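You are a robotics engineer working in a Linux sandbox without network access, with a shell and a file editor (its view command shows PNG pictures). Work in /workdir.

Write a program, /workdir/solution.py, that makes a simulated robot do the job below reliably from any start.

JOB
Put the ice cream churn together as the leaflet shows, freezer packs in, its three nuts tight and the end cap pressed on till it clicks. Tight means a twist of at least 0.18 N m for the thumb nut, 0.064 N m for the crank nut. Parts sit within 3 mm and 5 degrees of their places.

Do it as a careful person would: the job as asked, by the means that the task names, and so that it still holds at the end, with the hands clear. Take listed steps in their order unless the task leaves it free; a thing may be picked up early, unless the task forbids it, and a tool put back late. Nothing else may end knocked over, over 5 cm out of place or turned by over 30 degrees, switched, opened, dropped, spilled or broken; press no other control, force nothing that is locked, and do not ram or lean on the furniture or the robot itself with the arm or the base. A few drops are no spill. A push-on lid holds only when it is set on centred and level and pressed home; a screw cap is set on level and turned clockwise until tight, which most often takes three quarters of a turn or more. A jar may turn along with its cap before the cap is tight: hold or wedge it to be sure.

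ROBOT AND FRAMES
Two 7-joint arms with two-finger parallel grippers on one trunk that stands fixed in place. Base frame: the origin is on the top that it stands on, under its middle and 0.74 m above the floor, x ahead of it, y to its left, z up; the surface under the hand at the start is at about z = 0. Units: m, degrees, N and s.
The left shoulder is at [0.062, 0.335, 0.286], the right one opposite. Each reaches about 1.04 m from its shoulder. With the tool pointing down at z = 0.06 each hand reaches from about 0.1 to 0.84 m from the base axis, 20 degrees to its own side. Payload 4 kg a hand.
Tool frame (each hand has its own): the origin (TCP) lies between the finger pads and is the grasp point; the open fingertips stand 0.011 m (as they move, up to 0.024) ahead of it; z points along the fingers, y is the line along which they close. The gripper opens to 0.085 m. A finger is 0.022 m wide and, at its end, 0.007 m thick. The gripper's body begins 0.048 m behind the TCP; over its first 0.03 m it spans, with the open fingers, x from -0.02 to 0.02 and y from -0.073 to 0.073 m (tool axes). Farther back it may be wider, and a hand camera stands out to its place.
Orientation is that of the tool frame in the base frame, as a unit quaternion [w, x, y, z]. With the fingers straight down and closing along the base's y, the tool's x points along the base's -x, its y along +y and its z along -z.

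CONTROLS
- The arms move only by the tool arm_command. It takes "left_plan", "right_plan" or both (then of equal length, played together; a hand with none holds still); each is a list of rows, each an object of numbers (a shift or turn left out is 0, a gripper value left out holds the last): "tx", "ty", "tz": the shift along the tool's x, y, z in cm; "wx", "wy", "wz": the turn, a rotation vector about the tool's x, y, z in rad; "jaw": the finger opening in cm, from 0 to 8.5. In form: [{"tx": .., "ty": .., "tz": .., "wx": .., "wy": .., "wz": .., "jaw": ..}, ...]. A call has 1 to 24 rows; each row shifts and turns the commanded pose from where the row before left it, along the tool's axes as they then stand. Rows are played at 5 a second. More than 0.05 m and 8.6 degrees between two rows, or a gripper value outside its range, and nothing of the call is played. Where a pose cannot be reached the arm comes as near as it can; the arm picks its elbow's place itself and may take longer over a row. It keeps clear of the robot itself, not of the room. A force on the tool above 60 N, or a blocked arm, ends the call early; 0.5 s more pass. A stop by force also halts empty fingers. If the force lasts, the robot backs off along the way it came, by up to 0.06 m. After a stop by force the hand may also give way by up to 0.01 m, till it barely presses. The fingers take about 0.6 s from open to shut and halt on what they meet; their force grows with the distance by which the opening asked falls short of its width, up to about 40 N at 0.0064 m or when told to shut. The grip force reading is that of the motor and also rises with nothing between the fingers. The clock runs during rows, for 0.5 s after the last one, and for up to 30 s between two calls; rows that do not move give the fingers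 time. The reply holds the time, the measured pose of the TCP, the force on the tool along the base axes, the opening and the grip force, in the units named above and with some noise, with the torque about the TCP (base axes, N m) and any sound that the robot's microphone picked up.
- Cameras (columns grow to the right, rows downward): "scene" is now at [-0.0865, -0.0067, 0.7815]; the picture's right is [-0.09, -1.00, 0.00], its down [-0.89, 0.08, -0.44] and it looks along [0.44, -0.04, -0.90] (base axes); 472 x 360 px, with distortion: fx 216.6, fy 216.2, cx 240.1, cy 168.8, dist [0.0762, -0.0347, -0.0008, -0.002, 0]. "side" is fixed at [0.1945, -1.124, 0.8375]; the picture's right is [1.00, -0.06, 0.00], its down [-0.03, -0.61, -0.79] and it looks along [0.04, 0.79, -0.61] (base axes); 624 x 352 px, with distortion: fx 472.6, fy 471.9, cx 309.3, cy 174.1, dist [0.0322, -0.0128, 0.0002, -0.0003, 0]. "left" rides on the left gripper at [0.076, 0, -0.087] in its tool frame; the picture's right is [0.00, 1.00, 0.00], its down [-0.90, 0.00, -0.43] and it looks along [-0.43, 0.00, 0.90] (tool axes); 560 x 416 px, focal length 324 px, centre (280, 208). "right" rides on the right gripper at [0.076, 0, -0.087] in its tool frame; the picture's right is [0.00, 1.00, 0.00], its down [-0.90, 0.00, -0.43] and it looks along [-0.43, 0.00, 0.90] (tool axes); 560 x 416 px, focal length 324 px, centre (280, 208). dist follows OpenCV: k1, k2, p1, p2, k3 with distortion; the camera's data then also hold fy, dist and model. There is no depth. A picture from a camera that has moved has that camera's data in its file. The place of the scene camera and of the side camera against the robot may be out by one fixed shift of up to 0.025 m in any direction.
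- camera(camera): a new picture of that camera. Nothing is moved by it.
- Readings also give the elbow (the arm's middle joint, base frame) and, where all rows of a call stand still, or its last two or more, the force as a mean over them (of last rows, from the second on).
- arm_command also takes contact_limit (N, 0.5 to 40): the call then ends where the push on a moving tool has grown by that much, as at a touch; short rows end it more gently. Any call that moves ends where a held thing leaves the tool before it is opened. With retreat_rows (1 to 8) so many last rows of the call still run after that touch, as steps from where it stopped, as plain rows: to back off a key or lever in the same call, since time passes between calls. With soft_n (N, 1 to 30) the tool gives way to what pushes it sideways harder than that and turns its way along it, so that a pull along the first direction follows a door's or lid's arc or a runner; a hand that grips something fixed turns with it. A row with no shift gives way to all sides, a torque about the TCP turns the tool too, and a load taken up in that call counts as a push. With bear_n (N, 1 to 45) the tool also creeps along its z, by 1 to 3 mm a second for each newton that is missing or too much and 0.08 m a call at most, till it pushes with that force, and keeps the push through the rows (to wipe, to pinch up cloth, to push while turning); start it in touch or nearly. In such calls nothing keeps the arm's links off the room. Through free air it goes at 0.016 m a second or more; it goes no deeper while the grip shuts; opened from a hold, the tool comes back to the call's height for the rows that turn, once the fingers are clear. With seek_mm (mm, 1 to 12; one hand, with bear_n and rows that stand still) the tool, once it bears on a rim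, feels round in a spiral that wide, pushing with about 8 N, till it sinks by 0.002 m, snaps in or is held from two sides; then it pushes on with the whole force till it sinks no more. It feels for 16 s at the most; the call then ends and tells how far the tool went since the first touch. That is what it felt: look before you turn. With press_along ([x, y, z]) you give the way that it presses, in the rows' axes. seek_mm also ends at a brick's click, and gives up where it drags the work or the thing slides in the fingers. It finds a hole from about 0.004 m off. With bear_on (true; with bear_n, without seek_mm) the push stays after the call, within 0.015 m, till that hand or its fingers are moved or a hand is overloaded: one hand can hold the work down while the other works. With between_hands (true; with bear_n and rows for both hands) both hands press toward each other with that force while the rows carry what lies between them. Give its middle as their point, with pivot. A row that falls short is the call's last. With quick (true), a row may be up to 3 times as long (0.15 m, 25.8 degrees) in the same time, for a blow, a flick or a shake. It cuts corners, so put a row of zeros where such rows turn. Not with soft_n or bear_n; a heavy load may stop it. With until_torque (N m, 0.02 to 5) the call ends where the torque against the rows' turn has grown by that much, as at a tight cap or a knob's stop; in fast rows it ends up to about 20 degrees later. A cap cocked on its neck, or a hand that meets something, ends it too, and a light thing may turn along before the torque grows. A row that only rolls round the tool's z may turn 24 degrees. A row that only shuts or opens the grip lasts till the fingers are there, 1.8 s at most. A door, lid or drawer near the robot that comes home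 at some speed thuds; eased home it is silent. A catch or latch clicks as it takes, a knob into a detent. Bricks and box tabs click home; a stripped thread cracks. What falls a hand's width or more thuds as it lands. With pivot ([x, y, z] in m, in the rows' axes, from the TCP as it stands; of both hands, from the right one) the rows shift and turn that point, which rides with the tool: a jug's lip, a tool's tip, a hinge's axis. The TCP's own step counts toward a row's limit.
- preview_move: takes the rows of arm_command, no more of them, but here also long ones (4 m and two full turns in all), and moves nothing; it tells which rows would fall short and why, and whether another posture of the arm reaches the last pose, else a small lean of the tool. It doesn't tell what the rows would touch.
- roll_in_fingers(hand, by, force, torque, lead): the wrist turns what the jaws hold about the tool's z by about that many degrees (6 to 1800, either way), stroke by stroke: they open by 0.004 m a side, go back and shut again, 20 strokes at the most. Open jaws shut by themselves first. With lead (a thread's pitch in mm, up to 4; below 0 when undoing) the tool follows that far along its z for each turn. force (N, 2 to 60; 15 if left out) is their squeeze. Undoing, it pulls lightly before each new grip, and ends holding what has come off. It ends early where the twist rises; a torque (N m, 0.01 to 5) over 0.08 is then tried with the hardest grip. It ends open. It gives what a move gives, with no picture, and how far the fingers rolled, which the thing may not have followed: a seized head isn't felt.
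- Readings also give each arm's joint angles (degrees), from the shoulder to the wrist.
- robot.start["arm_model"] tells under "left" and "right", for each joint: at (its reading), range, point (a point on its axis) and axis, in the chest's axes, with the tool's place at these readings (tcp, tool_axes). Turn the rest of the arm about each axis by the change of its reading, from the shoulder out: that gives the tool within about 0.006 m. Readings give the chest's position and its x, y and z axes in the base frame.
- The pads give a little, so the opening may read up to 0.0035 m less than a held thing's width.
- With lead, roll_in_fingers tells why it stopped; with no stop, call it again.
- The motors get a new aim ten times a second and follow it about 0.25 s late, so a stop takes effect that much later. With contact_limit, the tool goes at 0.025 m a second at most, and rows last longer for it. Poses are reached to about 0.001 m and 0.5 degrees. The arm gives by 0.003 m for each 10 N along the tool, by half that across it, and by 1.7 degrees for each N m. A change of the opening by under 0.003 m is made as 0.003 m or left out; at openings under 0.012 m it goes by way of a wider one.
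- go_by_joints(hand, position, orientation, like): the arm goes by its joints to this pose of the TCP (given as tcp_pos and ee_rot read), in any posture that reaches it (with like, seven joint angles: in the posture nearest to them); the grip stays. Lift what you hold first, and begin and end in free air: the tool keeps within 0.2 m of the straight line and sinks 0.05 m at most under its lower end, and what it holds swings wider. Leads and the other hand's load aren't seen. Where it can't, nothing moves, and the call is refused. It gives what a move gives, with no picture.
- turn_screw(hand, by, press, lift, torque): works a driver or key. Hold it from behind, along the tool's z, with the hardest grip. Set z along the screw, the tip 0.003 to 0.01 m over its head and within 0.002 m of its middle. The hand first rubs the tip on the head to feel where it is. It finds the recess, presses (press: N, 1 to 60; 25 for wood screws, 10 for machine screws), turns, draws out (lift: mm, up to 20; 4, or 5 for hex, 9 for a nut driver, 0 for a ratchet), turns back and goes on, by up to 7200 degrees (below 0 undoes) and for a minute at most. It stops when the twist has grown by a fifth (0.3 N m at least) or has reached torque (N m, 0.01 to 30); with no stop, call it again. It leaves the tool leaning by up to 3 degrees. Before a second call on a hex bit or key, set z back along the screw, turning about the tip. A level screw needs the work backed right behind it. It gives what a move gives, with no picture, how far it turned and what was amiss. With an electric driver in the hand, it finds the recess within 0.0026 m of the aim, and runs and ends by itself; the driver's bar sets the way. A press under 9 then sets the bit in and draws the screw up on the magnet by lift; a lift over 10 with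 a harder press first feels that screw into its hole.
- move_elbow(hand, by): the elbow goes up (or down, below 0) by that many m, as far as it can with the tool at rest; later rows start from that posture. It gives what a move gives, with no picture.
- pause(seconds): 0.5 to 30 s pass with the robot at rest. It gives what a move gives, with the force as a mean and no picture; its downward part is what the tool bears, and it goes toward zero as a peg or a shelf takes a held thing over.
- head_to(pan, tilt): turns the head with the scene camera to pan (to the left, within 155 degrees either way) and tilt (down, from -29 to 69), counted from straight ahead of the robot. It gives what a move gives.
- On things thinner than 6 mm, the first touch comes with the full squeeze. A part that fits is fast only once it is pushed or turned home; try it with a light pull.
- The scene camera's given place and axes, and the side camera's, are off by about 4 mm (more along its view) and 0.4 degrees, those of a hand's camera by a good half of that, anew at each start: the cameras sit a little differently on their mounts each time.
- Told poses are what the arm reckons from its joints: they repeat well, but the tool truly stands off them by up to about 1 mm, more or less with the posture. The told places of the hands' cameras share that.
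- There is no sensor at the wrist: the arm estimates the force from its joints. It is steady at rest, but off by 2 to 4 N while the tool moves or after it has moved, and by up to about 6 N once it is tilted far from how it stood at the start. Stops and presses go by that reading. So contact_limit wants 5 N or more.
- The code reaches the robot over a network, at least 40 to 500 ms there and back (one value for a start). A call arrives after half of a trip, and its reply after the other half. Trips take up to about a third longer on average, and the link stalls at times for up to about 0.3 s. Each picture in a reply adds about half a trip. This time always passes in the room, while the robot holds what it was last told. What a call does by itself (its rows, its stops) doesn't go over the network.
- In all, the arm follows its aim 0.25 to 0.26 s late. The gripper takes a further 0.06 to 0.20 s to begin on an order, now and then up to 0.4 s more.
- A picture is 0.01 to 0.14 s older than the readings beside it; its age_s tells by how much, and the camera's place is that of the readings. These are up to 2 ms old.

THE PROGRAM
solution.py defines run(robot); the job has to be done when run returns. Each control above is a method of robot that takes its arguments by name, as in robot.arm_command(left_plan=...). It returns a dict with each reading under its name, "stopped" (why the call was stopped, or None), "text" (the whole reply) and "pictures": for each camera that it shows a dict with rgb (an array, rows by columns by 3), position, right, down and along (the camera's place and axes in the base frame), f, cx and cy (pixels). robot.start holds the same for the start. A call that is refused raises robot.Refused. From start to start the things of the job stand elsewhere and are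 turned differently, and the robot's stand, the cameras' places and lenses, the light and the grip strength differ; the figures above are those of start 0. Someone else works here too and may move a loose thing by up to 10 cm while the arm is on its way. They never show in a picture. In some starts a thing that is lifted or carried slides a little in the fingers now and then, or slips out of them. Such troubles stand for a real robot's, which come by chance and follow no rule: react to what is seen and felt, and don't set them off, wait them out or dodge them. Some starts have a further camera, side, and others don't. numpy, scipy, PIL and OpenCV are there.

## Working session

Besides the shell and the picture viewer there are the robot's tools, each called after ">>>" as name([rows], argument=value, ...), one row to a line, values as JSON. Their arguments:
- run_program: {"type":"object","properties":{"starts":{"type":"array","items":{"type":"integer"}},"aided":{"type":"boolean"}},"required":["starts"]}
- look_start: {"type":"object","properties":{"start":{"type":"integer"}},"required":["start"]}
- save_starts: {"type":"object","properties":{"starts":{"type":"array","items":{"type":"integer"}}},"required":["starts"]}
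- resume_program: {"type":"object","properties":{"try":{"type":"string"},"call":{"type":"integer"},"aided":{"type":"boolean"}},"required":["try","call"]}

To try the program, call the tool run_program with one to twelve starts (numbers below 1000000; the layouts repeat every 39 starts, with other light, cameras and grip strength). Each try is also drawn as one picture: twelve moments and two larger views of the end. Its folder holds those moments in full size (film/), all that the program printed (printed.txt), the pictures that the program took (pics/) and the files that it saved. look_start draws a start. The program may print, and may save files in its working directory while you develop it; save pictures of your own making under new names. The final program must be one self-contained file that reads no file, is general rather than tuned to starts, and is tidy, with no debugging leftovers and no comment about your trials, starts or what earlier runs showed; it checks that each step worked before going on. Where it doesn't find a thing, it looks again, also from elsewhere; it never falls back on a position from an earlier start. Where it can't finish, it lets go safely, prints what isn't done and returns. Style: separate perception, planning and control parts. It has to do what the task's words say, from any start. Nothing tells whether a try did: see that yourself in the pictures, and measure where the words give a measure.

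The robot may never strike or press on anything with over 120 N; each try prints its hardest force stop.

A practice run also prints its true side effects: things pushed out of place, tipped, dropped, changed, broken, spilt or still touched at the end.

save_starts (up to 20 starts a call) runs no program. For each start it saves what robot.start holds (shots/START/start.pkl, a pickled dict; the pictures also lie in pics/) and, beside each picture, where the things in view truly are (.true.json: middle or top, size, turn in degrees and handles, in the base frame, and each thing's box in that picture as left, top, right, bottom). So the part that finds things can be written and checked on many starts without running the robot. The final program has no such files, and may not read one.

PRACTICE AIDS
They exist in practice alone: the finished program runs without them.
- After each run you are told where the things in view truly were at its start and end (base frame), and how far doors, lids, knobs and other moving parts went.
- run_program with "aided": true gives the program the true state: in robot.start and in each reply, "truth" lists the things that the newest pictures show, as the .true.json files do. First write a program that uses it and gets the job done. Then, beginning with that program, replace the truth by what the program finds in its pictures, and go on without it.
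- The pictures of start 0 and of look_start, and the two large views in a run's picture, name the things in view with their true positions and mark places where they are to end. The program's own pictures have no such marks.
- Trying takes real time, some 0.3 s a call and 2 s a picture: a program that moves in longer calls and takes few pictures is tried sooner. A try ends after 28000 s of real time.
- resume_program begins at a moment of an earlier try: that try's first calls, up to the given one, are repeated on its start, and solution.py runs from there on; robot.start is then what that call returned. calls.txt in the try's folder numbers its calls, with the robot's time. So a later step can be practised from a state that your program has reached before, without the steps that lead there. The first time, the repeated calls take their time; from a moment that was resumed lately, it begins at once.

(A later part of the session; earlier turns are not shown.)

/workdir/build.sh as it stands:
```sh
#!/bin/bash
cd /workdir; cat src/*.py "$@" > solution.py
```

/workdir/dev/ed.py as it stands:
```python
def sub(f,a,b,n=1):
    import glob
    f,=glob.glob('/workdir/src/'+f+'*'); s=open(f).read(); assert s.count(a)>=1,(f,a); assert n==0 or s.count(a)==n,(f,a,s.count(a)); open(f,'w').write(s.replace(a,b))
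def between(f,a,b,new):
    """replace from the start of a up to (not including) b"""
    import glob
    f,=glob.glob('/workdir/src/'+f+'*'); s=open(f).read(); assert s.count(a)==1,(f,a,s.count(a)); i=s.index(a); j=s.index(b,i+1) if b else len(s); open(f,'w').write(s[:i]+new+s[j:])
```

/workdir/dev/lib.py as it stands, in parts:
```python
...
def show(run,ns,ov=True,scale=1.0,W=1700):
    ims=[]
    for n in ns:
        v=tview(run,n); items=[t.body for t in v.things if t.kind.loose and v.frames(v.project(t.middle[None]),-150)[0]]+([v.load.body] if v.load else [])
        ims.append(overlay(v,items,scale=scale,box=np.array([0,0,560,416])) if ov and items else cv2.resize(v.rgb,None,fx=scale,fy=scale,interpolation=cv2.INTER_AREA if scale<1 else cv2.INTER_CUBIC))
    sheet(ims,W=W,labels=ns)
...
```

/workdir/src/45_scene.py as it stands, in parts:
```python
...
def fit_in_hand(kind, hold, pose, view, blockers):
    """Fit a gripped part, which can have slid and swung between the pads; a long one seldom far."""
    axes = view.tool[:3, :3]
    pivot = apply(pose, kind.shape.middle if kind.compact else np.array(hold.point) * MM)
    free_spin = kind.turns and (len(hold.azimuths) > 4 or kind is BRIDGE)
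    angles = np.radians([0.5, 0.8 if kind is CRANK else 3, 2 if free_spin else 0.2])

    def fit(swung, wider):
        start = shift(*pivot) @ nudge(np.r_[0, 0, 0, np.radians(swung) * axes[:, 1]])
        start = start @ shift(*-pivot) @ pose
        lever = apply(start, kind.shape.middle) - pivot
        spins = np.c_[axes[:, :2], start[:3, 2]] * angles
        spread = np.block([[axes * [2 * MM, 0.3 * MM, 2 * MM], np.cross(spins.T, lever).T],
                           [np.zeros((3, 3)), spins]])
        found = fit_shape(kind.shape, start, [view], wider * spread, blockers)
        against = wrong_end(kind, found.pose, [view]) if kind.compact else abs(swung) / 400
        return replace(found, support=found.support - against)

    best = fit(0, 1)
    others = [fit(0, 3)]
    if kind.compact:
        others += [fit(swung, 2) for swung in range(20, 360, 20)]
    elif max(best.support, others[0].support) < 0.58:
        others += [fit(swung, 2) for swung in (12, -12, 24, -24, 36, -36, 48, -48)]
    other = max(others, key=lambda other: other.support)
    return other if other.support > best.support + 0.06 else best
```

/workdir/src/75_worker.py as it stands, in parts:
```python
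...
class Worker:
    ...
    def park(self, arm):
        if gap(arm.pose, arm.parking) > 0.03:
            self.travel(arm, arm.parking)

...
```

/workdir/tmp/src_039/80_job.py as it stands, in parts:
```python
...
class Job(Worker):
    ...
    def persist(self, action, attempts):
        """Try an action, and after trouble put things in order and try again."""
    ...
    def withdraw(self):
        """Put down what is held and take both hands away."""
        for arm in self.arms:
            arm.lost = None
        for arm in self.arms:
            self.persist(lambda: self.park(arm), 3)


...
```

```bash
cd /workdir/dev; python - <<'E'
from ed import *
sub('80','''self.persist(lambda: self.park(arm), 3)''','''self.persist(partial(self.park, arm), 6)''')
sub('45','''    """Fit a gripped part, which can have slid and swung between the pads; a long one seldom far."""
''','''    """Fit a gripped part, which can have slid and swung between the pads, a compact one far."""
''')
E
cd ..; awk 'length>100' src/*.py; ./build.sh dev/trace.py; cd dev; OMP_NUM_THREADS=1 timeout 500 python mock.py -n -s3 9 | cut -c1-200
```

```text
fails 0 of 1 runs; cpu [40]
```

>>> run_program(starts=[321,325,326,327,328,329,330,331,332,333,334,335])

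```text
start 321: the program ran to its end; ended at 1648 s after 610 calls; force stops 0; side effects: none; picture: runs/040_start321/film.png
truly, at the start (base frame, m): churn tub middle [0.247, -0.052, 0.084], turned 174.0 degrees; cream can middle [0.426, 0.33, 0.067], turned -55.0 degrees; dasher shaft middle [0.462, 0.15, 0.101], turned -90.0 degrees; paddle middle [0.24, -0.31, 0.022], turned -45.0 degrees; paddle middle [0.34, -0.31, 0.022], turned -45.0 degrees; paddle middle [0.465, -0.323, 0.022], turned -25.0 degrees; can lid middle [0.088, 0.211, 0.011], turned 160.0 degrees; freezer pack middle [0.22, 0.15, 0.063], turned -90.0 degrees; freezer pack middle [0.28, 0.15, 0.063], turned -90.0 degrees; freezer pack middle [0.314, 0.236, 0.063], turned -88.0 degrees; freezer pack middle [0.472, 0.028, 0.011], turned -2.0 degrees; bridge middle [0.34, -0.215, 0.022], turned 0.0 degrees; bushing middle [0.182, -0.486, 0.014], turned 154.0 degrees; crank middle [0.319, -0.397, 0.04], turned 0.0 degrees; crank grip middle [0.339, -0.463, 0.031], turned -161.0 degrees; thumb nut middle [0.225, 0.35, 0.015], turned -90.0 degrees
truly, at the end (base frame, m): churn tub middle [0.247, -0.052, 0.084], turned 174.0 degrees; cream can middle [0.246, -0.053, 0.071], turned -120.0 degrees; dasher shaft middle [0.246, -0.052, 0.107], turned -159.0 degrees; paddle middle [0.245, -0.052, 0.049], turned -68.0 degrees; paddle middle [0.246, -0.052, 0.105], turned 23.0 degrees; paddle middle [0.246, -0.052, 0.077], turned 21.0 degrees; can lid middle [0.247, -0.052, 0.135], turned 138.0 degrees; freezer pack middle [0.199, -0.092, 0.067], turned -51.0 degrees; freezer pack middle [0.286, -0.1, 0.067], turned -141.0 degrees; freezer pack middle [0.295, -0.013,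 0.067], turned -51.0 degrees; freezer pack middle [0.207, -0.004, 0.067], turned 38.0 degrees; bridge middle [0.246, -0.052, 0.153], turned -6.0 degrees; bushing middle [0.246, -0.052, 0.158], turned 143.0 degrees; crank middle [0.278, -0.039, 0.198], turned 21.0 degrees; crank grip middle [0.31, -0.027, 0.197], turned -69.0 degrees; thumb nut middle [0.143, -0.042, 0.164], turned 159.0 degrees
3 troubles

start 325: the program ran to its end; ended at 1569 s after 559 calls; force stops 0; side effects: none; picture: runs/040_start325/film.png
truly, at the start (base frame, m): churn tub middle [0.268, -0.044, 0.084], turned -163.0 degrees; cream can middle [0.394, 0.302, 0.067], turned 19.0 degrees; dasher shaft middle [0.462, 0.15, 0.101], turned -90.0 degrees; paddle middle [0.227, -0.325, 0.022], turned -45.0 degrees; paddle middle [0.327, -0.325, 0.022], turned -45.0 degrees; paddle middle [0.466, -0.362, 0.022], turned 92.0 degrees; can lid middle [0.271, 0.247, 0.019], turned 8.0 degrees; freezer pack middle [0.22, 0.15, 0.063], turned -90.0 degrees; freezer pack middle [0.28, 0.15, 0.063], turned -90.0 degrees; freezer pack middle [0.477, 0.026, 0.027], turned -86.0 degrees; freezer pack middle [0.414, 0.206, 0.063], turned 11.0 degrees; bridge middle [0.327, -0.23, 0.022], turned 0.0 degrees; bushing middle [0.212, -0.4, 0.017], turned -90.0 degrees; crank middle [0.306, -0.412, 0.04], turned 0.0 degrees; crank grip middle [0.353, -0.459, 0.031], turned 133.0 degrees; thumb nut middle [0.172, 0.346, 0.007], turned -125.0 degrees
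truly, at the end (base frame, m): churn tub middle [0.267, -0.046, 0.084], turned -164.0 degrees; cream can middle [0.266, -0.045, 0.071], turned -41.0 degrees; dasher shaft middle [0.266, -0.045, 0.107], turned -160.0 degrees; paddle middle [0.266, -0.045, 0.049], turned -75.0 degrees; paddle middle [0.266, -0.045, 0.105], turned 17.0 degrees; paddle middle [0.266, -0.045, 0.077], turned -163.0 degrees; can lid middle [0.266, -0.045, 0.135], turned -6.0 degrees; freezer pack middle [0.321, -0.076, 0.067], turned -119.0 degrees; freezer pack middle [0.236, -0.1, 0.067], turned 152.0 degrees; freezer pack middle [0.213, -0.015, 0.067], turned -119.0 degrees; freezer pack middle [0.296, 0.009, 0.067], turned -29.0 degrees; bridge middle [0.266, -0.046, 0.153], turned 16.0 degrees; bushing middle [0.266, -0.046, 0.158], turned -72.0 degrees; crank middle [0.278, -0.077, 0.198], turned -70.0 degrees; crank grip middle [0.29, -0.11, 0.197], turned -140.0 degrees; thumb nut middle [0.367, -0.017, 0.164], turned 132.0 degrees
1 troubles

start 326: the program ran to its end; ended at 1682 s after 586 calls; force stops 0; side effects: none; picture: runs/040_start326/film.png
truly, at the start (base frame, m): churn tub middle [0.298, 0.058, 0.084], turned -88.0 degrees; cream can middle [0.394, 0.443, 0.067], turned 172.0 degrees; dasher shaft middle [0.462, 0.25, 0.101], turned -90.0 degrees; paddle middle [0.22, -0.209, 0.022], turned -45.0 degrees; paddle middle [0.39, -0.231, 0.022], turned -86.0 degrees; paddle middle [0.183, -0.356, 0.022], turned 88.0 degrees; can lid middle [0.28, 0.36, 0.019], turned -90.0 degrees; freezer pack middle [0.22, 0.25, 0.063], turned -90.0 degrees; freezer pack middle [0.487, 0.317, 0.063], turned -137.0 degrees; freezer pack middle [0.374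, 0.331, 0.063], turned -129.0 degrees; freezer pack middle [0.452, 0.165, 0.055], turned 164.0 degrees; bridge middle [0.32, -0.114, 0.022], turned 0.0 degrees; bushing middle [0.464, -0.38, 0.009], turned 56.0 degrees; crank middle [0.322, -0.376, 0.032], turned 176.0 degrees; crank grip middle [0.496, -0.32, 0.023], turned 68.0 degrees; thumb nut middle [0.225, 0.45, 0.015], turned -90.0 degrees
truly, at the end (base frame, m): churn tub middle [0.298, 0.058, 0.084], turned -88.0 degrees; cream can middle [0.297, 0.059, 0.071], turned 97.0 degrees; dasher shaft middle [0.297, 0.059, 0.107], turned -151.0 degrees; paddle middle [0.297, 0.059, 0.077], turned -56.0 degrees; paddle middle [0.297, 0.059, 0.049], turned -58.0 degrees; paddle middle [0.297, 0.059, 0.105], turned -146.0 degrees; can lid middle [0.298, 0.058, 0.135], turned -104.0 degrees; freezer pack middle [0.339, 0.103, 0.067], turned -43.0 degrees; freezer pack middle [0.252, 0.1, 0.067], turned -134.0 degrees; freezer pack middle [0.255, 0.012, 0.067], turned 137.0 degrees; freezer pack middle [0.342, 0.016, 0.067], turned -134.0 degrees; bridge middle [0.298, 0.059, 0.153], turned -88.0 degrees; bushing middle [0.298, 0.058, 0.158], turned 124.0 degrees; crank middle [0.314, 0.029, 0.198], turned -61.0 degrees; crank grip middle [0.332, -0.001, 0.197], turned 122.0 degrees; thumb nut middle [0.294, 0.162, 0.164], turned -175.0 degrees
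5 troubles

start 327: the program ran to its end; ended at 1729 s after 613 calls; force stops 0; side effects: none; picture: runs/040_start327/film.png
truly, at the start (base frame, m): churn tub middle [0.244, 0.167, 0.084], turned 177.0 degrees; cream can middle [0.399, 0.491, 0.067], turned 178.0 degrees; dasher shaft middle [0.412, 0.35, 0.101], turned -90.0 degrees; paddle middle [0.19, -0.11, 0.022], turned -45.0 degrees; paddle middle [0.29, -0.11, 0.022], turned -45.0 degrees; paddle middle [0.453, -0.107, 0.02], turned 101.0 degrees; can lid middle [0.171, 0.453, 0.019], turned -86.0 degrees; freezer pack middle [0.17, 0.35, 0.063], turned -90.0 degrees; freezer pack middle [0.414, 0.231, 0.027], turned 80.0 degrees; freezer pack middle [0.261, 0.506, 0.063], turned 173.0 degrees; freezer pack middle [0.299, 0.45, 0.063], turned 93.0 degrees; bridge middle [0.29, -0.015, 0.022], turned 0.0 degrees; bushing middle [0.175, -0.185, 0.017], turned -90.0 degrees; crank middle [0.324, -0.235, 0.04], turned 90.0 degrees; crank grip middle [0.261, -0.241, 0.031], turned 62.0 degrees; thumb nut middle [0.073, 0.418, 0.007], turned 8.0 degrees
truly, at the end (base frame, m): churn tub middle [0.245, 0.168, 0.084], turned 178.0 degrees; cream can middle [0.244, 0.167, 0.071], turned 173.0 degrees; dasher shaft middle [0.244, 0.167, 0.107], turned -137.0 degrees; paddle middle [0.244, 0.167, 0.077], turned -44.0 degrees; paddle middle [0.244, 0.167, 0.049], turned -45.0 degrees; paddle middle [0.244, 0.167, 0.105], turned 136.0 degrees; can lid middle [0.244, 0.168, 0.135], turned -134.0 degrees; freezer pack middle [0.29, 0.211, 0.067], turned 133.0 degrees; freezer pack middle [0.202, 0.213, 0.067], turned 43.0 degrees; freezer pack middle [0.287, 0.123, 0.067],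 turned 42.0 degrees; freezer pack middle [0.199, 0.126, 0.067], turned -47.0 degrees; bridge middle [0.244, 0.168, 0.153], turned -2.0 degrees; bushing middle [0.243, 0.168, 0.158], turned -62.0 degrees; crank middle [0.269, 0.191, 0.198], turned 43.0 degrees; crank grip middle [0.293, 0.215, 0.197], turned 51.0 degrees; thumb nut middle [0.349, 0.164, 0.164], turned -24.0 degrees
4 troubles

start 328: the program ran to its end; ended at 1556 s after 537 calls; force stops 0; side effects: none; picture: runs/040_start328/film.png
truly, at the start (base frame, m): churn tub middle [0.275, 0.255, 0.084], turned 12.0 degrees; cream can middle [0.434, 0.548, 0.067], turned 74.0 degrees; dasher shaft middle [0.462, 0.45, 0.101], turned -90.0 degrees; paddle middle [0.181, -0.026, 0.021], turned -83.0 degrees; paddle middle [0.34, -0.01, 0.022], turned -45.0 degrees; paddle middle [0.489, -0.024, 0.022], turned -140.0 degrees; can lid middle [0.097, 0.472, 0.011], turned 15.0 degrees; freezer pack middle [0.22, 0.45, 0.063], turned -90.0 degrees; freezer pack middle [0.28, 0.45, 0.063], turned -90.0 degrees; freezer pack middle [0.34, 0.45, 0.063], turned -90.0 degrees; freezer pack middle [0.429, 0.657, 0.063], turned 89.0 degrees; bridge middle [0.34, 0.085, 0.022], turned 0.0 degrees; bushing middle [0.192, 0.102, 0.017], turned -19.0 degrees; crank middle [0.319, -0.097, 0.04], turned 0.0 degrees; crank grip middle [0.449, -0.112, 0.031], turned -61.0 degrees; thumb nut middle [0.285, 0.65, 0.015], turned -90.0 degrees
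truly, at the end (base frame, m): churn tub middle [0.276, 0.256, 0.084], turned 13.0 degrees; cream can middle [0.275, 0.257, 0.071], turned -49.0 degrees; dasher shaft middle [0.275, 0.256, 0.107], turned -129.0 degrees; paddle middle [0.275, 0.256, 0.105], turned -127.0 degrees; paddle middle [0.275, 0.256, 0.077], turned -37.0 degrees; paddle middle [0.275, 0.257, 0.049], turned -129.0 degrees; can lid middle [0.276, 0.256, 0.135], turned 72.0 degrees; freezer pack middle [0.329, 0.223, 0.067], turned -122.0 degrees; freezer pack middle [0.224, 0.289, 0.067], turned -122.0 degrees; freezer pack middle [0.243, 0.203, 0.067], turned 148.0 degrees; freezer pack middle [0.308, 0.308, 0.067], turned -32.0 degrees; bridge middle [0.275, 0.257, 0.153], turned 13.0 degrees; bushing middle [0.276, 0.256, 0.158], turned -18.0 degrees; crank middle [0.302, 0.234, 0.198], turned -39.0 degrees; crank grip middle [0.329, 0.213, 0.197], turned 145.0 degrees; thumb nut middle [0.174, 0.233, 0.164], turned 26.0 degrees
0 troubles

start 329: the program ran to its end; ended at 1939 s after 601 calls; force stops 0; side effects: none; picture: runs/040_start329/film.png
truly, at the start (base frame, m): churn tub middle [0.242, 0.064, 0.084], turned 171.0 degrees; cream can middle [0.376, 0.402, 0.067], turned -159.0 degrees; dasher shaft middle [0.449, 0.25, 0.101], turned -90.0 degrees; paddle middle [0.179, -0.273, 0.02], turned 5.0 degrees; paddle middle [0.34, -0.21, 0.022], turned -45.0 degrees; paddle middle [0.44, -0.21, 0.022], turned -45.0 degrees; can lid middle [0.252, 0.369, 0.019], turned -7.0 degrees; freezer pack middle [0.207, 0.25, 0.063], turned -90.0 degrees; freezer pack middle [0.267, 0.25, 0.063], turned -90.0 degrees; freezer pack middle [0.327, 0.25, 0.063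], turned -90.0 degrees; freezer pack middle [0.453, 0.127, 0.011], turned -173.0 degrees; bridge middle [0.34, -0.115, 0.022], turned 0.0 degrees; bushing middle [0.346, -0.355, 0.017], turned -100.0 degrees; crank middle [0.319, -0.297, 0.04], turned 0.0 degrees; crank grip middle [0.438, -0.316, 0.031], turned -151.0 degrees; thumb nut middle [0.212, 0.45, 0.015], turned -90.0 degrees
truly, at the end (base frame, m): churn tub middle [0.241, 0.063, 0.084], turned 171.0 degrees; cream can middle [0.24, 0.063, 0.071], turned 133.0 degrees; dasher shaft middle [0.241, 0.063, 0.107], turned -148.0 degrees; paddle middle [0.241, 0.063, 0.105], turned -54.0 degrees; paddle middle [0.24, 0.062, 0.049], turned -54.0 degrees; paddle middle [0.24, 0.063, 0.077], turned -54.0 degrees; can lid middle [0.241, 0.063, 0.135], turned -56.0 degrees; freezer pack middle [0.278, 0.012, 0.067], turned -144.0 degrees; freezer pack middle [0.191, 0.026, 0.067], turned -54.0 degrees; freezer pack middle [0.292, 0.099, 0.067], turned -53.0 degrees; freezer pack middle [0.205, 0.114, 0.067], turned -144.0 degrees; bridge middle [0.241, 0.063, 0.153], turned -9.0 degrees; bushing middle [0.241, 0.063, 0.158], turned -39.0 degrees; crank middle [0.27, 0.081, 0.198], turned 32.0 degrees; crank grip middle [0.299, 0.1, 0.197], turned 5.0 degrees; thumb nut middle [0.344, 0.047, 0.164], turned 177.0 degrees
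2 troubles

start 330: the program ran to its end; ended at 1180 s after 636 calls; force stops 0; side effects: none; picture: runs/040_start330/film.png
truly, at the start (base frame, m): churn tub middle [0.294, -0.123, 0.084], turned -172.0 degrees; cream can middle [0.453, 0.233, 0.067], turned 17.0 degrees; dasher shaft middle [0.43, 0.051, 0.101], turned -92.0 degrees; paddle middle [0.196, -0.381, 0.022], turned -4.0 degrees; paddle middle [0.302, -0.386, 0.022], turned 178.0 degrees; paddle middle [0.463, -0.413, 0.022], turned 107.0 degrees; can lid middle [0.267, 0.164, 0.019], turned 176.0 degrees; freezer pack middle [0.188, 0.06, 0.063], turned -92.0 degrees; freezer pack middle [0.383, 0.114, 0.063], turned -34.0 degrees; freezer pack middle [0.308, 0.055, 0.063], turned -92.0 degrees; freezer pack middle [0.315, 0.258, 0.063], turned -180.0 degrees; bridge middle [0.325, -0.278, 0.022], turned 0.0 degrees; bushing middle [0.209, -0.447, 0.017], turned -90.0 degrees; crank middle [0.302, -0.46, 0.04], turned 0.0 degrees; crank grip middle [0.416, -0.5, 0.031], turned 177.0 degrees; thumb nut middle [0.086, 0.233, 0.007], turned 18.0 degrees
truly, at the end (base frame, m): churn tub middle [0.293, -0.123, 0.084], turned -173.0 degrees; cream can middle [0.294, -0.123, 0.081], turned 9.0 degrees; dasher shaft middle [0.43, 0.051, 0.101], turned -92.0 degrees; paddle middle [0.196, -0.381, 0.022], turned -4.0 degrees; paddle middle [0.302, -0.386, 0.022], turned 178.0 degrees; paddle middle [0.463, -0.413, 0.022], turned 107.0 degrees; can lid middle [0.267, 0.164, 0.019], turned 176.0 degrees; freezer pack middle [0.188, 0.06, 0.063], turned -92.0 degrees; freezer pack middle [0.383, 0.114, 0.063], turned -34.0 degrees; freezer pack middle [0.308, 0.055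, 0.063], turned -92.0 degrees; freezer pack middle [0.315, 0.258, 0.063], turned -180.0 degrees; bridge middle [0.325, -0.278, 0.022], turned 0.0 degrees; bushing middle [0.209, -0.447, 0.017], turned -90.0 degrees; crank middle [0.302, -0.46, 0.04], turned 0.0 degrees; crank grip middle [0.416, -0.5, 0.031], turned 177.0 degrees; thumb nut middle [0.086, 0.233, 0.007], turned 18.0 degrees
Stopped, because the can is nowhere to be seen. Not fitted: can, shaft, paddle, paddle, paddle, lid, freezer pack, freezer pack, freezer pack, freezer pack, bridge, thumb nut, thumb nut, bushing, crank, crank grip, crank nut, end cap.
10 troubles

start 331: the program ran to its end; ended at 1992 s after 782 calls; force stops 0; side effects: none; picture: runs/040_start331/film.png
truly, at the start (base frame, m): churn tub middle [0.314, 0.271, 0.084], turned -4.0 degrees; cream can middle [0.412, 0.639, 0.067], turned -133.0 degrees; dasher shaft middle [0.469, 0.453, 0.101], turned -89.0 degrees; paddle middle [0.187, -0.026, 0.022], turned 135.0 degrees; paddle middle [0.315, 0.017, 0.022], turned -44.0 degrees; paddle middle [0.415, 0.019, 0.022], turned -44.0 degrees; can lid middle [0.038, 0.498, 0.011], turned 57.0 degrees; freezer pack middle [0.227, 0.451, 0.063], turned -89.0 degrees; freezer pack middle [0.431, 0.533, 0.063], turned -131.0 degrees; freezer pack middle [0.347, 0.452, 0.063], turned -89.0 degrees; freezer pack middle [0.334, 0.527, 0.063], turned -128.0 degrees; bridge middle [0.314, 0.112, 0.022], turned 1.0 degrees; bushing middle [0.261, -0.122, 0.017], turned -29.0 degrees; crank middle [0.368, -0.067, 0.04], turned 176.0 degrees; crank grip middle [0.499, -0.096, 0.011], turned -84.0 degrees; thumb nut middle [0.23, 0.651, 0.015], turned -89.0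 degrees
truly, at the end (base frame, m): churn tub middle [0.315, 0.271, 0.084], turned -3.0 degrees; cream can middle [0.314, 0.272, 0.071], turned 148.0 degrees; dasher shaft middle [0.315, 0.272, 0.107], turned -135.0 degrees; paddle middle [0.315, 0.272, 0.105], turned -140.0 degrees; paddle middle [0.314, 0.272, 0.077], turned -50.0 degrees; paddle middle [0.314, 0.272, 0.049], turned -50.0 degrees; can lid middle [0.315, 0.272, 0.135], turned 34.0 degrees; freezer pack middle [0.273, 0.317, 0.067], turned -139.0 degrees; freezer pack middle [0.362, 0.312, 0.067], turned -48.0 degrees; freezer pack middle [0.356, 0.224, 0.067], turned -138.0 degrees; freezer pack middle [0.269, 0.23, 0.067], turned 130.0 degrees; bridge middle [0.314, 0.271, 0.153], turned -4.0 degrees; bushing middle [0.315, 0.271, 0.158], turned 27.0 degrees; crank middle [0.339, 0.247, 0.198], turned -45.0 degrees; crank grip middle [0.364, 0.223, 0.197], turned -2.0 degrees; thumb nut middle [0.419, 0.265, 0.164], turned 174.0 degrees
10 troubles

start 332: the program ran to its end; ended at 1462 s after 492 calls; force stops 0; side effects: none; picture: runs/040_start332/film.png
truly, at the start (base frame, m): churn tub middle [0.327, -0.038, 0.084], turned 95.0 degrees; cream can middle [0.435, 0.338, 0.067], turned 31.0 degrees; dasher shaft middle [0.451, 0.167, 0.101], turned -87.0 degrees; paddle middle [0.24, -0.31, 0.022], turned -45.0 degrees; paddle middle [0.34, -0.31, 0.022], turned -45.0 degrees; paddle middle [0.503, -0.504, 0.014], turned 156.0 degrees; can lid middle [0.263, 0.266, 0.019], turned -87.0 degrees; freezer pack middle [0.209, 0.153, 0.063], turned -87.0 degrees; freezer pack middle [0.269, 0.156, 0.063], turned -87.0 degrees; freezer pack middle [0.329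, 0.16, 0.063], turned -87.0 degrees; freezer pack middle [0.468, 0.133, 0.063], turned 5.0 degrees; bridge middle [0.34, -0.215, 0.022], turned 0.0 degrees; bushing middle [0.225, -0.385, 0.017], turned -90.0 degrees; crank middle [0.225, -0.461, 0.04], turned -75.0 degrees; crank grip middle [0.465, -0.401, 0.031], turned 15.0 degrees; thumb nut middle [0.108, 0.187, 0.007], turned -156.0 degrees
truly, at the end (base frame, m): churn tub middle [0.327, -0.038, 0.084], turned 94.0 degrees; cream can middle [0.326, -0.037, 0.071], turned -25.0 degrees; dasher shaft middle [0.327, -0.038, 0.107], turned -160.0 degrees; paddle middle [0.327, -0.037, 0.049], turned -71.0 degrees; paddle middle [0.327, -0.038, 0.105], turned 19.0 degrees; paddle middle [0.327, -0.038, 0.077], turned -161.0 degrees; can lid middle [0.327, -0.038, 0.135], turned -112.0 degrees; freezer pack middle [0.286, -0.085, 0.067], turned -41.0 degrees; freezer pack middle [0.28, 0.003, 0.067], turned -131.0 degrees; freezer pack middle [0.368, 0.009, 0.067], turned 139.0 degrees; freezer pack middle [0.373, -0.078, 0.067], turned 49.0 degrees; bridge middle [0.327, -0.038, 0.153], turned 94.0 degrees; bushing middle [0.327, -0.038, 0.158], turned -54.0 degrees; crank middle [0.339, -0.071, 0.198], turned -70.0 degrees; crank grip middle [0.351, -0.103, 0.197], turned 75.0 degrees; thumb nut middle [0.319, 0.066, 0.164], turned 172.0 degrees
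0 troubles

start 333: the program ran to its end; ended at 1590 s after 538 calls; force stops 0; side effects: none; picture: runs/040_start333/film.png
truly, at the start (base frame, m): churn tub middle [0.299, -0.034, 0.084], turned -93.0 degrees; cream can middle [0.501, 0.285, 0.066], turned -2.0 degrees; dasher shaft middle [0.462, 0.15, 0.101], turned -90.0 degrees; paddle middle [0.179, -0.304, 0.02], turned -140.0 degrees; paddle middle [0.399, -0.294, 0.022], turned -90.0 degrees; paddle middle [0.497, -0.361, 0.021], turned -81.0 degrees; can lid middle [0.172, 0.245, 0.017], turned 104.0 degrees; freezer pack middle [0.22, 0.15, 0.063], turned -90.0 degrees; freezer pack middle [0.454, 0.072, 0.055], turned -6.0 degrees; freezer pack middle [0.339, 0.254, 0.063], turned 119.0 degrees; freezer pack middle [0.394, 0.344, 0.063], turned -84.0 degrees; bridge middle [0.34, -0.215, 0.022], turned 0.0 degrees; bushing middle [0.282, -0.33, 0.017], turned -118.0 degrees; crank middle [0.319, -0.397, 0.04], turned 0.0 degrees; crank grip middle [0.197, -0.478, 0.023], turned 126.0 degrees; thumb nut middle [0.225, 0.35, 0.015], turned -90.0 degrees
truly, at the end (base frame, m): churn tub middle [0.294, -0.042, 0.084], turned -94.0 degrees; cream can middle [0.294, -0.041, 0.071], turned -50.0 degrees; dasher shaft middle [0.295, -0.042, 0.107], turned -82.0 degrees; paddle middle [0.295, -0.042, 0.105], turned -177.0 degrees; paddle middle [0.294, -0.042, 0.077], turned -87.0 degrees; paddle middle [0.294, -0.041, 0.049], turned -87.0 degrees; can lid middle [0.295, -0.042, 0.135], turned 127.0 degrees; freezer pack middle [0.248, -0.083, 0.067], turned 131.0 degrees; freezer pack middle [0.254, 0.005, 0.067], turned 41.0 degrees; freezer pack middle [0.335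, -0.089, 0.067], turned 41.0 degrees; freezer pack middle [0.342, -0.002, 0.067], turned -49.0 degrees; bridge middle [0.295, -0.042, 0.153], turned -94.0 degrees; bushing middle [0.295, -0.042, 0.158], turned -93.0 degrees; crank middle [0.299, -0.077, 0.198], turned -82.0 degrees; crank grip middle [0.305, -0.111, 0.197], turned 99.0 degrees; thumb nut middle [0.302, 0.062, 0.164], turned -158.0 degrees
1 troubles

start 334: the program ran to its end; ended at 1652 s after 565 calls; force stops 0; side effects: none; picture: runs/040_start334/film.png
truly, at the start (base frame, m): churn tub middle [0.272, -0.037, 0.084], turned -91.0 degrees; cream can middle [0.454, 0.253, 0.067], turned 70.0 degrees; dasher shaft middle [0.462, 0.15, 0.101], turned -90.0 degrees; paddle middle [0.209, -0.36, 0.022], turned 70.0 degrees; paddle middle [0.425, -0.481, 0.02], turned -87.0 degrees; paddle middle [0.381, -0.295, 0.022], turned -157.0 degrees; can lid middle [0.243, 0.262, 0.019], turned 19.0 degrees; freezer pack middle [0.163, 0.162, 0.059], turned 8.0 degrees; freezer pack middle [0.28, 0.15, 0.063], turned -90.0 degrees; freezer pack middle [0.409, 0.031, 0.011], turned 170.0 degrees; freezer pack middle [0.369, 0.235, 0.063], turned 88.0 degrees; bridge middle [0.29, -0.243, 0.022], turned 16.0 degrees; bushing middle [0.43, -0.399, 0.017], turned -176.0 degrees; crank middle [0.319, -0.424, 0.04], turned 16.0 degrees; crank grip middle [0.492, -0.431, 0.031], turned -176.0 degrees; thumb nut middle [0.028, 0.205, 0.007], turned 96.0 degrees
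truly, at the end (base frame, m): churn tub middle [0.272, -0.036, 0.084], turned -91.0 degrees; cream can middle [0.271, -0.035, 0.071], turned 67.0 degrees; dasher shaft middle [0.272, -0.035, 0.107], turned -121.0 degrees; paddle middle [0.272, -0.035, 0.105], turned 65.0 degrees; paddle middle [0.272, -0.035, 0.077], turned 64.0 degrees; paddle middle [0.271, -0.035, 0.049], turned -116.0 degrees; can lid middle [0.272, -0.035, 0.135], turned 2.0 degrees; freezer pack middle [0.315, -0.081, 0.067], turned 44.0 degrees; freezer pack middle [0.229, 0.009, 0.067], turned -137.0 degrees; freezer pack middle [0.316, 0.007, 0.067], turned 134.0 degrees; freezer pack middle [0.227, -0.079, 0.067], turned 134.0 degrees; bridge middle [0.272, -0.035, 0.153], turned 89.0 degrees; bushing middle [0.273, -0.035, 0.158], turned -120.0 degrees; crank middle [0.302, -0.053, 0.198], turned -31.0 degrees; crank grip middle [0.332, -0.071, 0.197], turned -116.0 degrees; thumb nut middle [0.274, 0.068, 0.164], turned -10.0 degrees
1 troubles

start 335: the program ran to its end; ended at 1626 s after 543 calls; force stops 0; side effects: none; picture: runs/040_start335/film.png
truly, at the start (base frame, m): churn tub middle [0.314, -0.029, 0.084], turned 174.0 degrees; cream can middle [0.43, 0.305, 0.067], turned 156.0 degrees; dasher shaft middle [0.462, 0.15, 0.101], turned -90.0 degrees; paddle middle [0.188, -0.343, 0.022], turned 29.0 degrees; paddle middle [0.337, -0.312, 0.022], turned -45.0 degrees; paddle middle [0.486, -0.326, 0.022], turned -79.0 degrees; can lid middle [0.026, 0.177, 0.011], turned -99.0 degrees; freezer pack middle [0.22, 0.15, 0.063], turned -90.0 degrees; freezer pack middle [0.316, 0.267, 0.063], turned -122.0 degrees; freezer pack middle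 [0.342, 0.343, 0.063], turned 97.0 degrees; freezer pack middle [0.308, 0.201, 0.063], turned -14.0 degrees; bridge middle [0.337, -0.217, 0.022], turned 0.0 degrees; bushing middle [0.233, -0.432, 0.017], turned 87.0 degrees; crank middle [0.349, -0.428, 0.04], turned 156.0 degrees; crank grip middle [0.482, -0.25, 0.031], turned -107.0 degrees; thumb nut middle [0.177, 0.35, 0.007], turned 79.0 degrees
truly, at the end (base frame, m): churn tub middle [0.313, -0.029, 0.084], turned 174.0 degrees; cream can middle [0.313, -0.028, 0.071], turned 106.0 degrees; dasher shaft middle [0.313, -0.028, 0.107], turned -83.0 degrees; paddle middle [0.313, -0.028, 0.105], turned 10.0 degrees; paddle middle [0.313, -0.028, 0.077], turned 10.0 degrees; paddle middle [0.313, -0.028, 0.049], turned -80.0 degrees; can lid middle [0.313, -0.028, 0.135], turned -136.0 degrees; freezer pack middle [0.266, -0.068, 0.067], turned -51.0 degrees; freezer pack middle [0.361, 0.01, 0.067], turned 129.0 degrees; freezer pack middle [0.274, 0.019, 0.067], turned 39.0 degrees; freezer pack middle [0.351, -0.077, 0.067], turned 39.0 degrees; bridge middle [0.312, -0.029, 0.153], turned -6.0 degrees; bushing middle [0.312, -0.029, 0.158], turned 115.0 degrees; crank middle [0.317, -0.062, 0.198], turned -82.0 degrees; crank grip middle [0.322, -0.096, 0.197], turned -82.0 degrees; thumb nut middle [0.417, -0.04, 0.164], turned -44.0 degrees
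0 troubles
```

```bash
cd /workdir; for r in runs/040_*; do echo "-- $r"; awk '/^== step/{st=$3" "$4} /TROUBLE/{print st": "substr($0,1,140)}' $r/log.txt | uniq -f5; done; cut -c1-200 runs/040_start330/log.txt | head -40
```

```text
-- runs/040_start321
10 freezer:   TROUBLE 220 v41 the right arm refused a move: it found no way there; nothing moved
10 freezer:   TROUBLE 222 v41 the freezer pack slipped out of the fingers
14 bushing:   TROUBLE 457 v86 the right arm refused a move: it found no way there; nothing moved
-- runs/040_start325
10 freezer:   TROUBLE 222 v42 the right arm refused a move: it found no way there; nothing moved
-- runs/040_start326
3 paddle:   TROUBLE 79 v20 the left hand missed its grip
8 freezer:   TROUBLE 226 v46 the freezer pack slipped out of the fingers
-- runs/040_start327
1 can:   TROUBLE 37 v13 the can slipped out of the fingers
5 paddle:   TROUBLE 131 v30 the paddle slipped out of the fingers
10 freezer:   TROUBLE 285 v55 the right arm refused a move: it found no way there; nothing moved
18 end:   TROUBLE 562 v104 the left arm refused a move: it found no way there; nothing moved
-- runs/040_start328
-- runs/040_start329
10 freezer:   TROUBLE 234 v43 the right arm refused a move: it found no way there; nothing moved
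-- runs/040_start330
1 can:   TROUBLE 46 v15 the can slipped out of the fingers
1 can:   TROUBLE 122 v48 the can is nowhere to be seen
-- runs/040_start331
8 freezer:   TROUBLE 223 v52 the freezer pack slipped out of the fingers
11 bridge:   TROUBLE 454 v115 the bridge does not go into its place
11 bridge:   TROUBLE 458 v116 something is in the way on the table
11 bridge:   TROUBLE 492 v123 the bridge slipped out of the fingers
16 crank:   TROUBLE 682 v160 the crank grip slipped out of the fingers
-- runs/040_start332
-- runs/040_start333
17 crank:   TROUBLE 445 v80 the crank cannot be held
-- runs/040_start334
10 freezer:   TROUBLE 249 v44 the left arm refused a move: it found no way there; nothing moved
-- runs/040_start335
stock tub:0.76 leaflet:0.85 pack board:0.61 bridge board:0.76 can:0.86 freezer pack:0.69 freezer pack:0.68 freezer pack:0.67 freezer pack:0.65 lid:0.88 bridge:0.76 shaft:0.62 thumb nut:0.85 thumb nut:
== step 1 can call 26 t 52 real 190 rss 201
  plan right [451.5 233.7 67.0] pitch 0 hold 10 cost 0.592 final 0.8s
  update v13 can True [0.9 -0.2 0.0][0.0 0.0 0.0] tilt 0.000857 score 0.851
  plan right [452.4 233.4 67.0] pitch 0 hold 10 cost 0.502 final 0.6s
  close right w 4.4
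  grip 33 w 4.4 [0.1 -0.4 0.7][0.2 0.1 -0.1]
  inhand v14 [0.2 0.9 0.1][-0.3 0.1 -0.0] sup 0.808 462
    refit v14 tub [-0.1 -0.2 -0.0][0.0 0.0 0.1] sup 0.707 452
  # 41 arm_ r {'contact_limit': 7} F [0.6 -0.6 -0.7]  stopped in row 2 (right hand): the force on the tool changed by as much as was asked; the commanded pose now lies on the row's line, as far along 
  lower False short 13 [0.1 0.1 13.0][-0.0 0.0 0.0]
  inhand v15 [0.1 0.8 12.1][-4.1 0.7 -0.0] sup 0.731 446
    refit v15 tub [0.2 -0.2 -0.0][-0.0 0.0 0.1] sup 0.727 430
  # 46 arm_ r {} F [0.4 0.1 0.3]  heard: thud|stopped in row 3 (right hand): the held thing left the tool; the commanded pose is now the measured one
  TROUBLE 46 v15 the can slipped out of the fingers
    refit v16 tub [-0.8 0.4 -0.0][-0.0 0.0 -0.1] sup 0.594 703
  measure v16 can [1.0 -0.1 10.3][-2.9 -2.0 0.0] sup 0.426 361
  TROUBLE 122 v48 the can is nowhere to be seen
== step 1 can call 122 t 255 real 387 rss 255
  TROUBLE 186 v76 the can is nowhere to be seen
== step 1 can call 186 t 369 real 490 rss 273
  TROUBLE 250 v104 the can is nowhere to be seen
== step 1 can call 250 t 484 real 593 rss 277
  TROUBLE 314 v132 the can is nowhere to be seen
== step 1 can call 314 t 598 real 694 rss 280
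  TROUBLE 378 v160 the can is nowhere to be seen
== step 1 can call 378 t 712 real 802 rss 281
  TROUBLE 442 v188 the can is nowhere to be seen
== step 1 can call 442 t 827 real 909 rss 281
  TROUBLE 506 v216 the can is nowhere to be seen
== step 1 can call 506 t 941 real 1016 rss 282
  TROUBLE 570 v244 the can is nowhere to be seen
== step 1 can call 570 t 1056 real 1123 rss 282
  TROUBLE 634 v272 the can is nowhere to be seen
== end 636 t 1180 real 1238 rss 282
```

```bash
cd /workdir/dev; export OMP_NUM_THREADS=1 OPENBLAS_NUM_THREADS=1; python - <<'E'
from lib import *
run='040_start330'
show(run,[14,15,16,17,18,19],ov=True,scale=1.0)
E
grep -h -A14 "^== step 1 can" ../runs/0[34]*/log.txt | grep -B2 "lower False" | cut -c1-150 | head -60;  grep -h -A14 "^== step 1 can" ../runs/0[34]*/log.txt | grep -c "lower True"
```

```text
    refit v14 tub [-0.3 -0.2 -0.0][0.0 0.0 -0.0] sup 0.772 490
  # 45 arm_ l {'contact_limit': 7} F [0.4 -0.3 -2.3]  stopped in row 4 (left hand): the force on the tool changed by as much as was asked; the command
  lower False short 3.42 [0.7 -0.6 3.4][-0.1 0.1 0.0]
--
    refit v14 tub [-0.0 -0.1 -0.0][-0.0 0.0 0.0] sup 0.707 434
  # 40 arm_ l {'contact_limit': 7} F [-0.3 -1.2 -2.0]  stopped in row 10 (left hand): the force on the tool changed by as much as was asked; the comma
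  lower False short 101 [-0.2 0.1 101.5][0.0 0.3 -0.0]
--
    refit v14 tub [-0.1 -0.2 -0.0][0.0 0.0 0.1] sup 0.707 452
  # 41 arm_ r {'contact_limit': 7} F [0.6 -0.6 -0.7]  stopped in row 2 (right hand): the force on the tool changed by as much as was asked; the comman
  lower False short 13 [0.1 0.1 13.0][-0.0 0.0 0.0]
80
```

View /workdir/tmp/m.png

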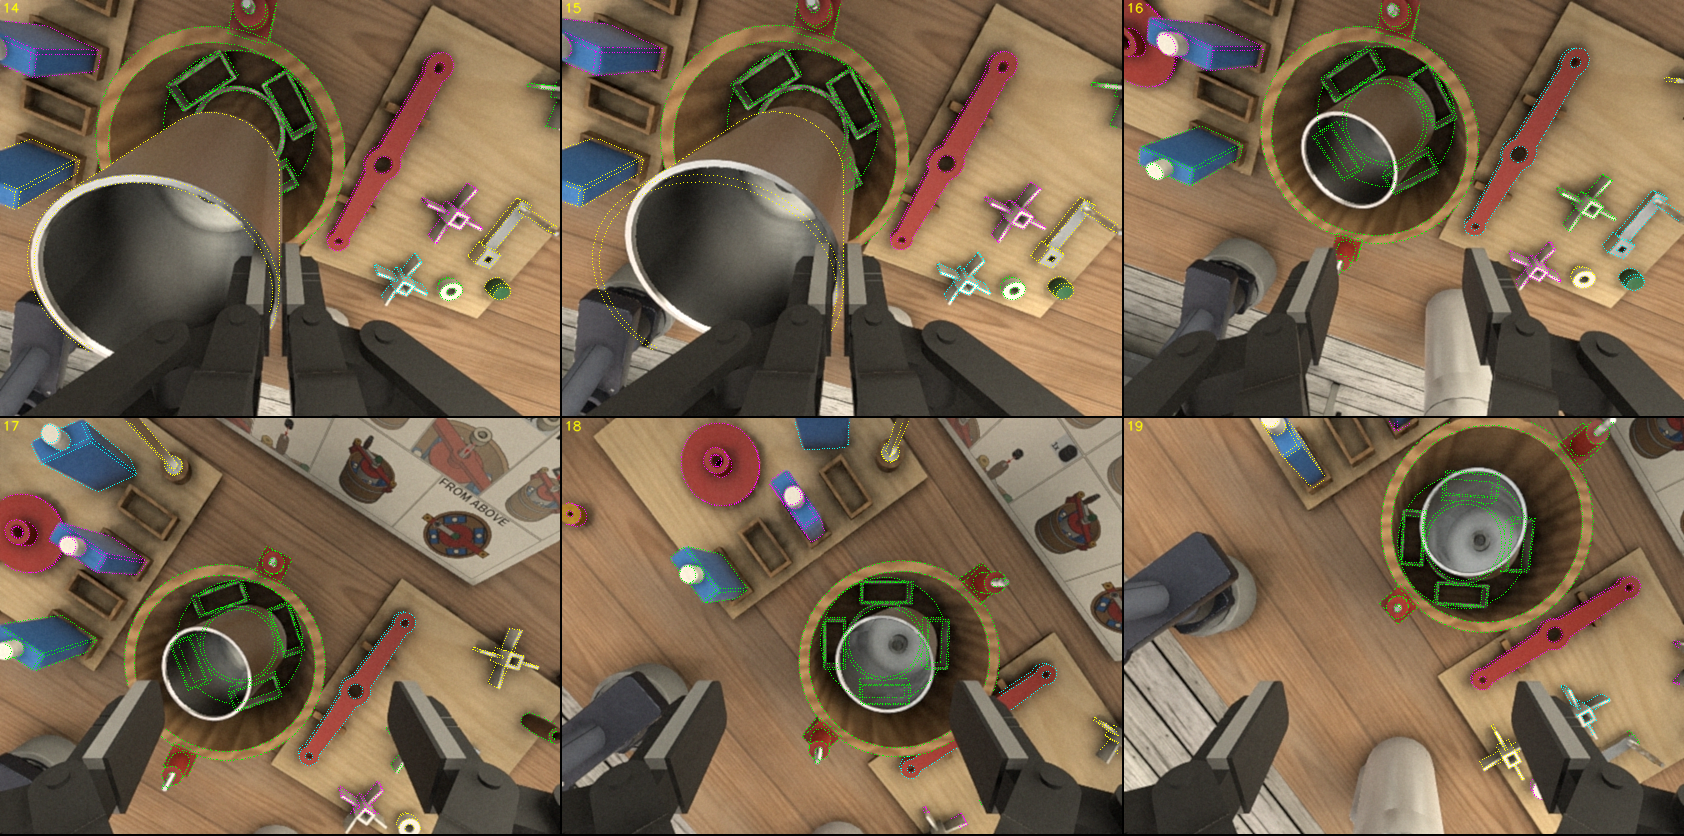

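```bash
cd /workdir; awk '/^== step 11/{p=1} /^== step 12/{p=0} p' runs/040_start331/log.txt | grep -v "refit.* can" | cut -c1-130 | head -70; grep -c "slipped out" runs/040_*/log.txt runs/039_*/log.txt | tr '\n' ' '
```

```text
== step 11 bridge call 412 t 784 real 1098 rss 279
  plan left [313.8 113.1 22.0] pitch -30 hold 0 cost 9.38 final 0.3s
  update v106 bridge True [-0.3 -0.6 0.0][-0.0 -0.0 -0.1] tilt 0.000688 score 0.773
  plan left [313.5 112.5 22.0] pitch -38 hold 0 cost 9.27 final 0.3s
  close left w 38
  grip 421 w 38 [0.2 0.1 0.1][0.2 0.2 0.0]
  inhand v107 [-0.2 0.0 -0.2][-0.0 -0.1 -0.1] sup 0.753 280
    refit v107 tub [1.4 0.1 -0.0][0.0 0.0 0.1] sup 0.542 221
    refit v107 shaft [0.0 0.0 0.0][0.0 0.0 0.0] sup 0 0
  # 429 arm_ l {'contact_limit': 7} F [-3.7 3.7 0.4]  stopped in row 3 (left hand): the force on the tool changed by as much as wa
  lower False short 8.35 [-0.5 0.4 8.4][0.3 0.4 0.4]
  # 430 arm_ l {'contact_limit': 7} F [-0.2 2.3 -0.4]  stopped in row 9 (left hand): the force on the tool changed by as much as w
  inhand v108 [1.7 0.1 -2.1][0.1 13.4 0.4] sup 0.517 255
    refit v108 tub [0.0 0.0 0.0][0.0 0.0 0.0] sup 0 0
    refit v108 shaft [0.0 0.0 0.0][0.0 0.0 0.0] sup 0 0
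  inhand v112 [0.3 -0.1 -0.2][-0.6 0.7 -0.4] sup 0.535 251
    refit v112 tub [0.0 0.0 0.0][0.0 0.0 0.0] sup 0 0
    refit v112 shaft [0.0 0.0 0.0][0.0 0.0 0.0] sup 0 0
  TROUBLE 454 v115 the bridge does not go into its place
  inhand v116 [0.9 0.0 -0.3][0.7 0.6 0.5] sup 0.418 249
  # 458 arm_ l {'contact_limit': 7} F [-0.6 1.7 1.2]  stopped in row 6 (left hand): the force on the tool changed by as much as wa
  TROUBLE 458 v116 something is in the way on the table
  inhand v117 [-0.1 0.0 -0.9][-0.9 0.3 -0.8] sup 0.443 247
  # 463 arm_ l {'contact_limit': 7} F [2.1 0.7 0.2]  stopped in row 4 (left hand): the force on the tool changed by as much as was
  TROUBLE 463 v117 something is in the way on the table
  inhand v118 [-0.0 -0.0 -0.2][0.0 -0.0 -0.2] sup 0.519 246
  # 468 arm_ l {'contact_limit': 7} F [2.4 1.1 -0.8]  stopped in row 6 (left hand): the force on the tool changed by as much as wa
  TROUBLE 468 v118 something is in the way on the table
  # 469 arm_ l {'contact_limit': 7} F [3.3 3.2 -2.3]  stopped in row 4 (left hand): the force on the tool changed by as much as wa
  found v122 bridge [293.2 -328.8 4.0] tilt 5.27e-05 0.799
== step 11 bridge call 483 t 904 real 1272 rss 329
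  plan left [293.2 -328.8 4.0] pitch 0 hold 0 cost 2.36 final 0.1s
  update v123 bridge True [0.4 -0.7 -0.0][0.0 0.0 0.0] tilt 0.000294 score 0.802
  plan left [293.7 -329.5 4.0] pitch 0 hold 0 cost 2.35 final 0.1s
  close left w 38
  grip 490 w 38 [0.1 -0.1 0.5][-0.2 -0.2 0.3]
  # 492 go_b l {} F [-0.2 2.0 0.8]  heard: thud|stopped (left hand): the held thing left the tool; the commanded pose is now the m
  TROUBLE 492 v123 the bridge slipped out of the fingers
  swing left [41.9 32.8 0.2 77.5 -0.3 69.3 -23.3] [42.3 33.2 0.0 77.1 0.0 69.5 -24.0]
  found v127 bridge [461.4 3.1 12.0] tilt 4.18e-05 0.782
== step 11 bridge call 502 t 935 real 1309 rss 329
  plan left [461.4 3.1 12.0] pitch 0 hold 0 cost 2.12 final 0.1s
  update v128 bridge True [-0.1 -0.2 -0.0][0.0 0.0 0.1] tilt 0.000478 score 0.792
  plan left [461.3 2.9 12.0] pitch 0 hold 0 cost 2.01 final 0.2s
  close left w 38
  grip 509 w 38 [-0.6 0.1 1.0][-0.0 -0.1 -0.4]
  # 510 arm_ l {} F [-0.2 2.3 -0.6]  stopped in row 6 (left hand): the held thing left the tool; the commanded pose is now the mea
  TROUBLE 510 v128 the bridge slipped out of the fingers
  found v132 bridge [457.1 0.1 12.0] tilt 7.12e-05 0.785
== step 11 bridge call 520 t 964 real 1342 rss 329
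  plan left [457.1 0.1 12.0] pitch 0 hold 0 cost 2.08 final 0.1s
  update v133 bridge True [0.1 -0.9 -0.0][0.0 0.0 0.0] tilt 0.0005 score 0.792
  plan left [457.2 -0.8 12.0] pitch 0 hold 0 cost 2 final 0.2s
  close left w 38
  grip 527 w 38 [-0.1 0.5 0.9][-0.1 0.1 -0.0]
  inhand v134 [0.1 -0.0 -0.5][-0.0 0.2 -0.0] sup 0.719 359
    refit v134 tub [-0.6 -0.6 -0.0][-0.0 -0.0 -0.6] sup 0.629 211
    refit v134 shaft [0.0 0.0 0.0][0.0 0.0 0.0] sup 0 0
  # 535 arm_ l {'contact_limit': 7} F [1.7 2.2 1.2]  stopped in row 6 (left hand): the force on the tool changed by as much as was
  lower True short -0.437 [-0.0 0.2 -0.4][-0.1 0.0 -0.1]
    refit v135 tub [-0.0 0.3 -0.0][-0.0 -0.0 0.6] sup 0.607 296
    refit v135 shaft [1.2 -0.7 -0.0][0.0 0.0 1.1] sup 0.64 98
    refit v135 bridge [0.3 -0.0 0.0][-0.0 -0.0 -0.3] sup 0.748 366
  measure v135 bridge [0.5 -0.0 0.6][0.0 -0.3 -0.3] sup 0.76 367
runs/040_start321/log.txt:1 runs/040_start325/log.txt:0 runs/040_start326/log.txt:1 runs/040_start327/log.txt:2 runs/040_start328/log.txt:0 runs/040_start329/log.txt:0 runs/040_start330/log.txt:1 runs/040_start331/log.txt:6 runs/040_start332/log.txt:0 runs/040_start333/log.txt:0 runs/040_start334/log.txt:0 runs/040_start335/log.txt:0 runs/039_start313/log.txt:0 runs/039_start314/log.txt:0 runs/039_start315/log.txt:0 runs/039_start316/log.txt:1 runs/039_start317/log.txt:0 runs/039_start318/log.txt:0 runs/039_start319/log.txt:0 runs/039_start320/log.txt:0 runs/039_start321/log.txt:1 runs/039_start322/log.txt:1 runs/039_start323/log.txt:0 runs/039_start324/log.txt:0 
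```

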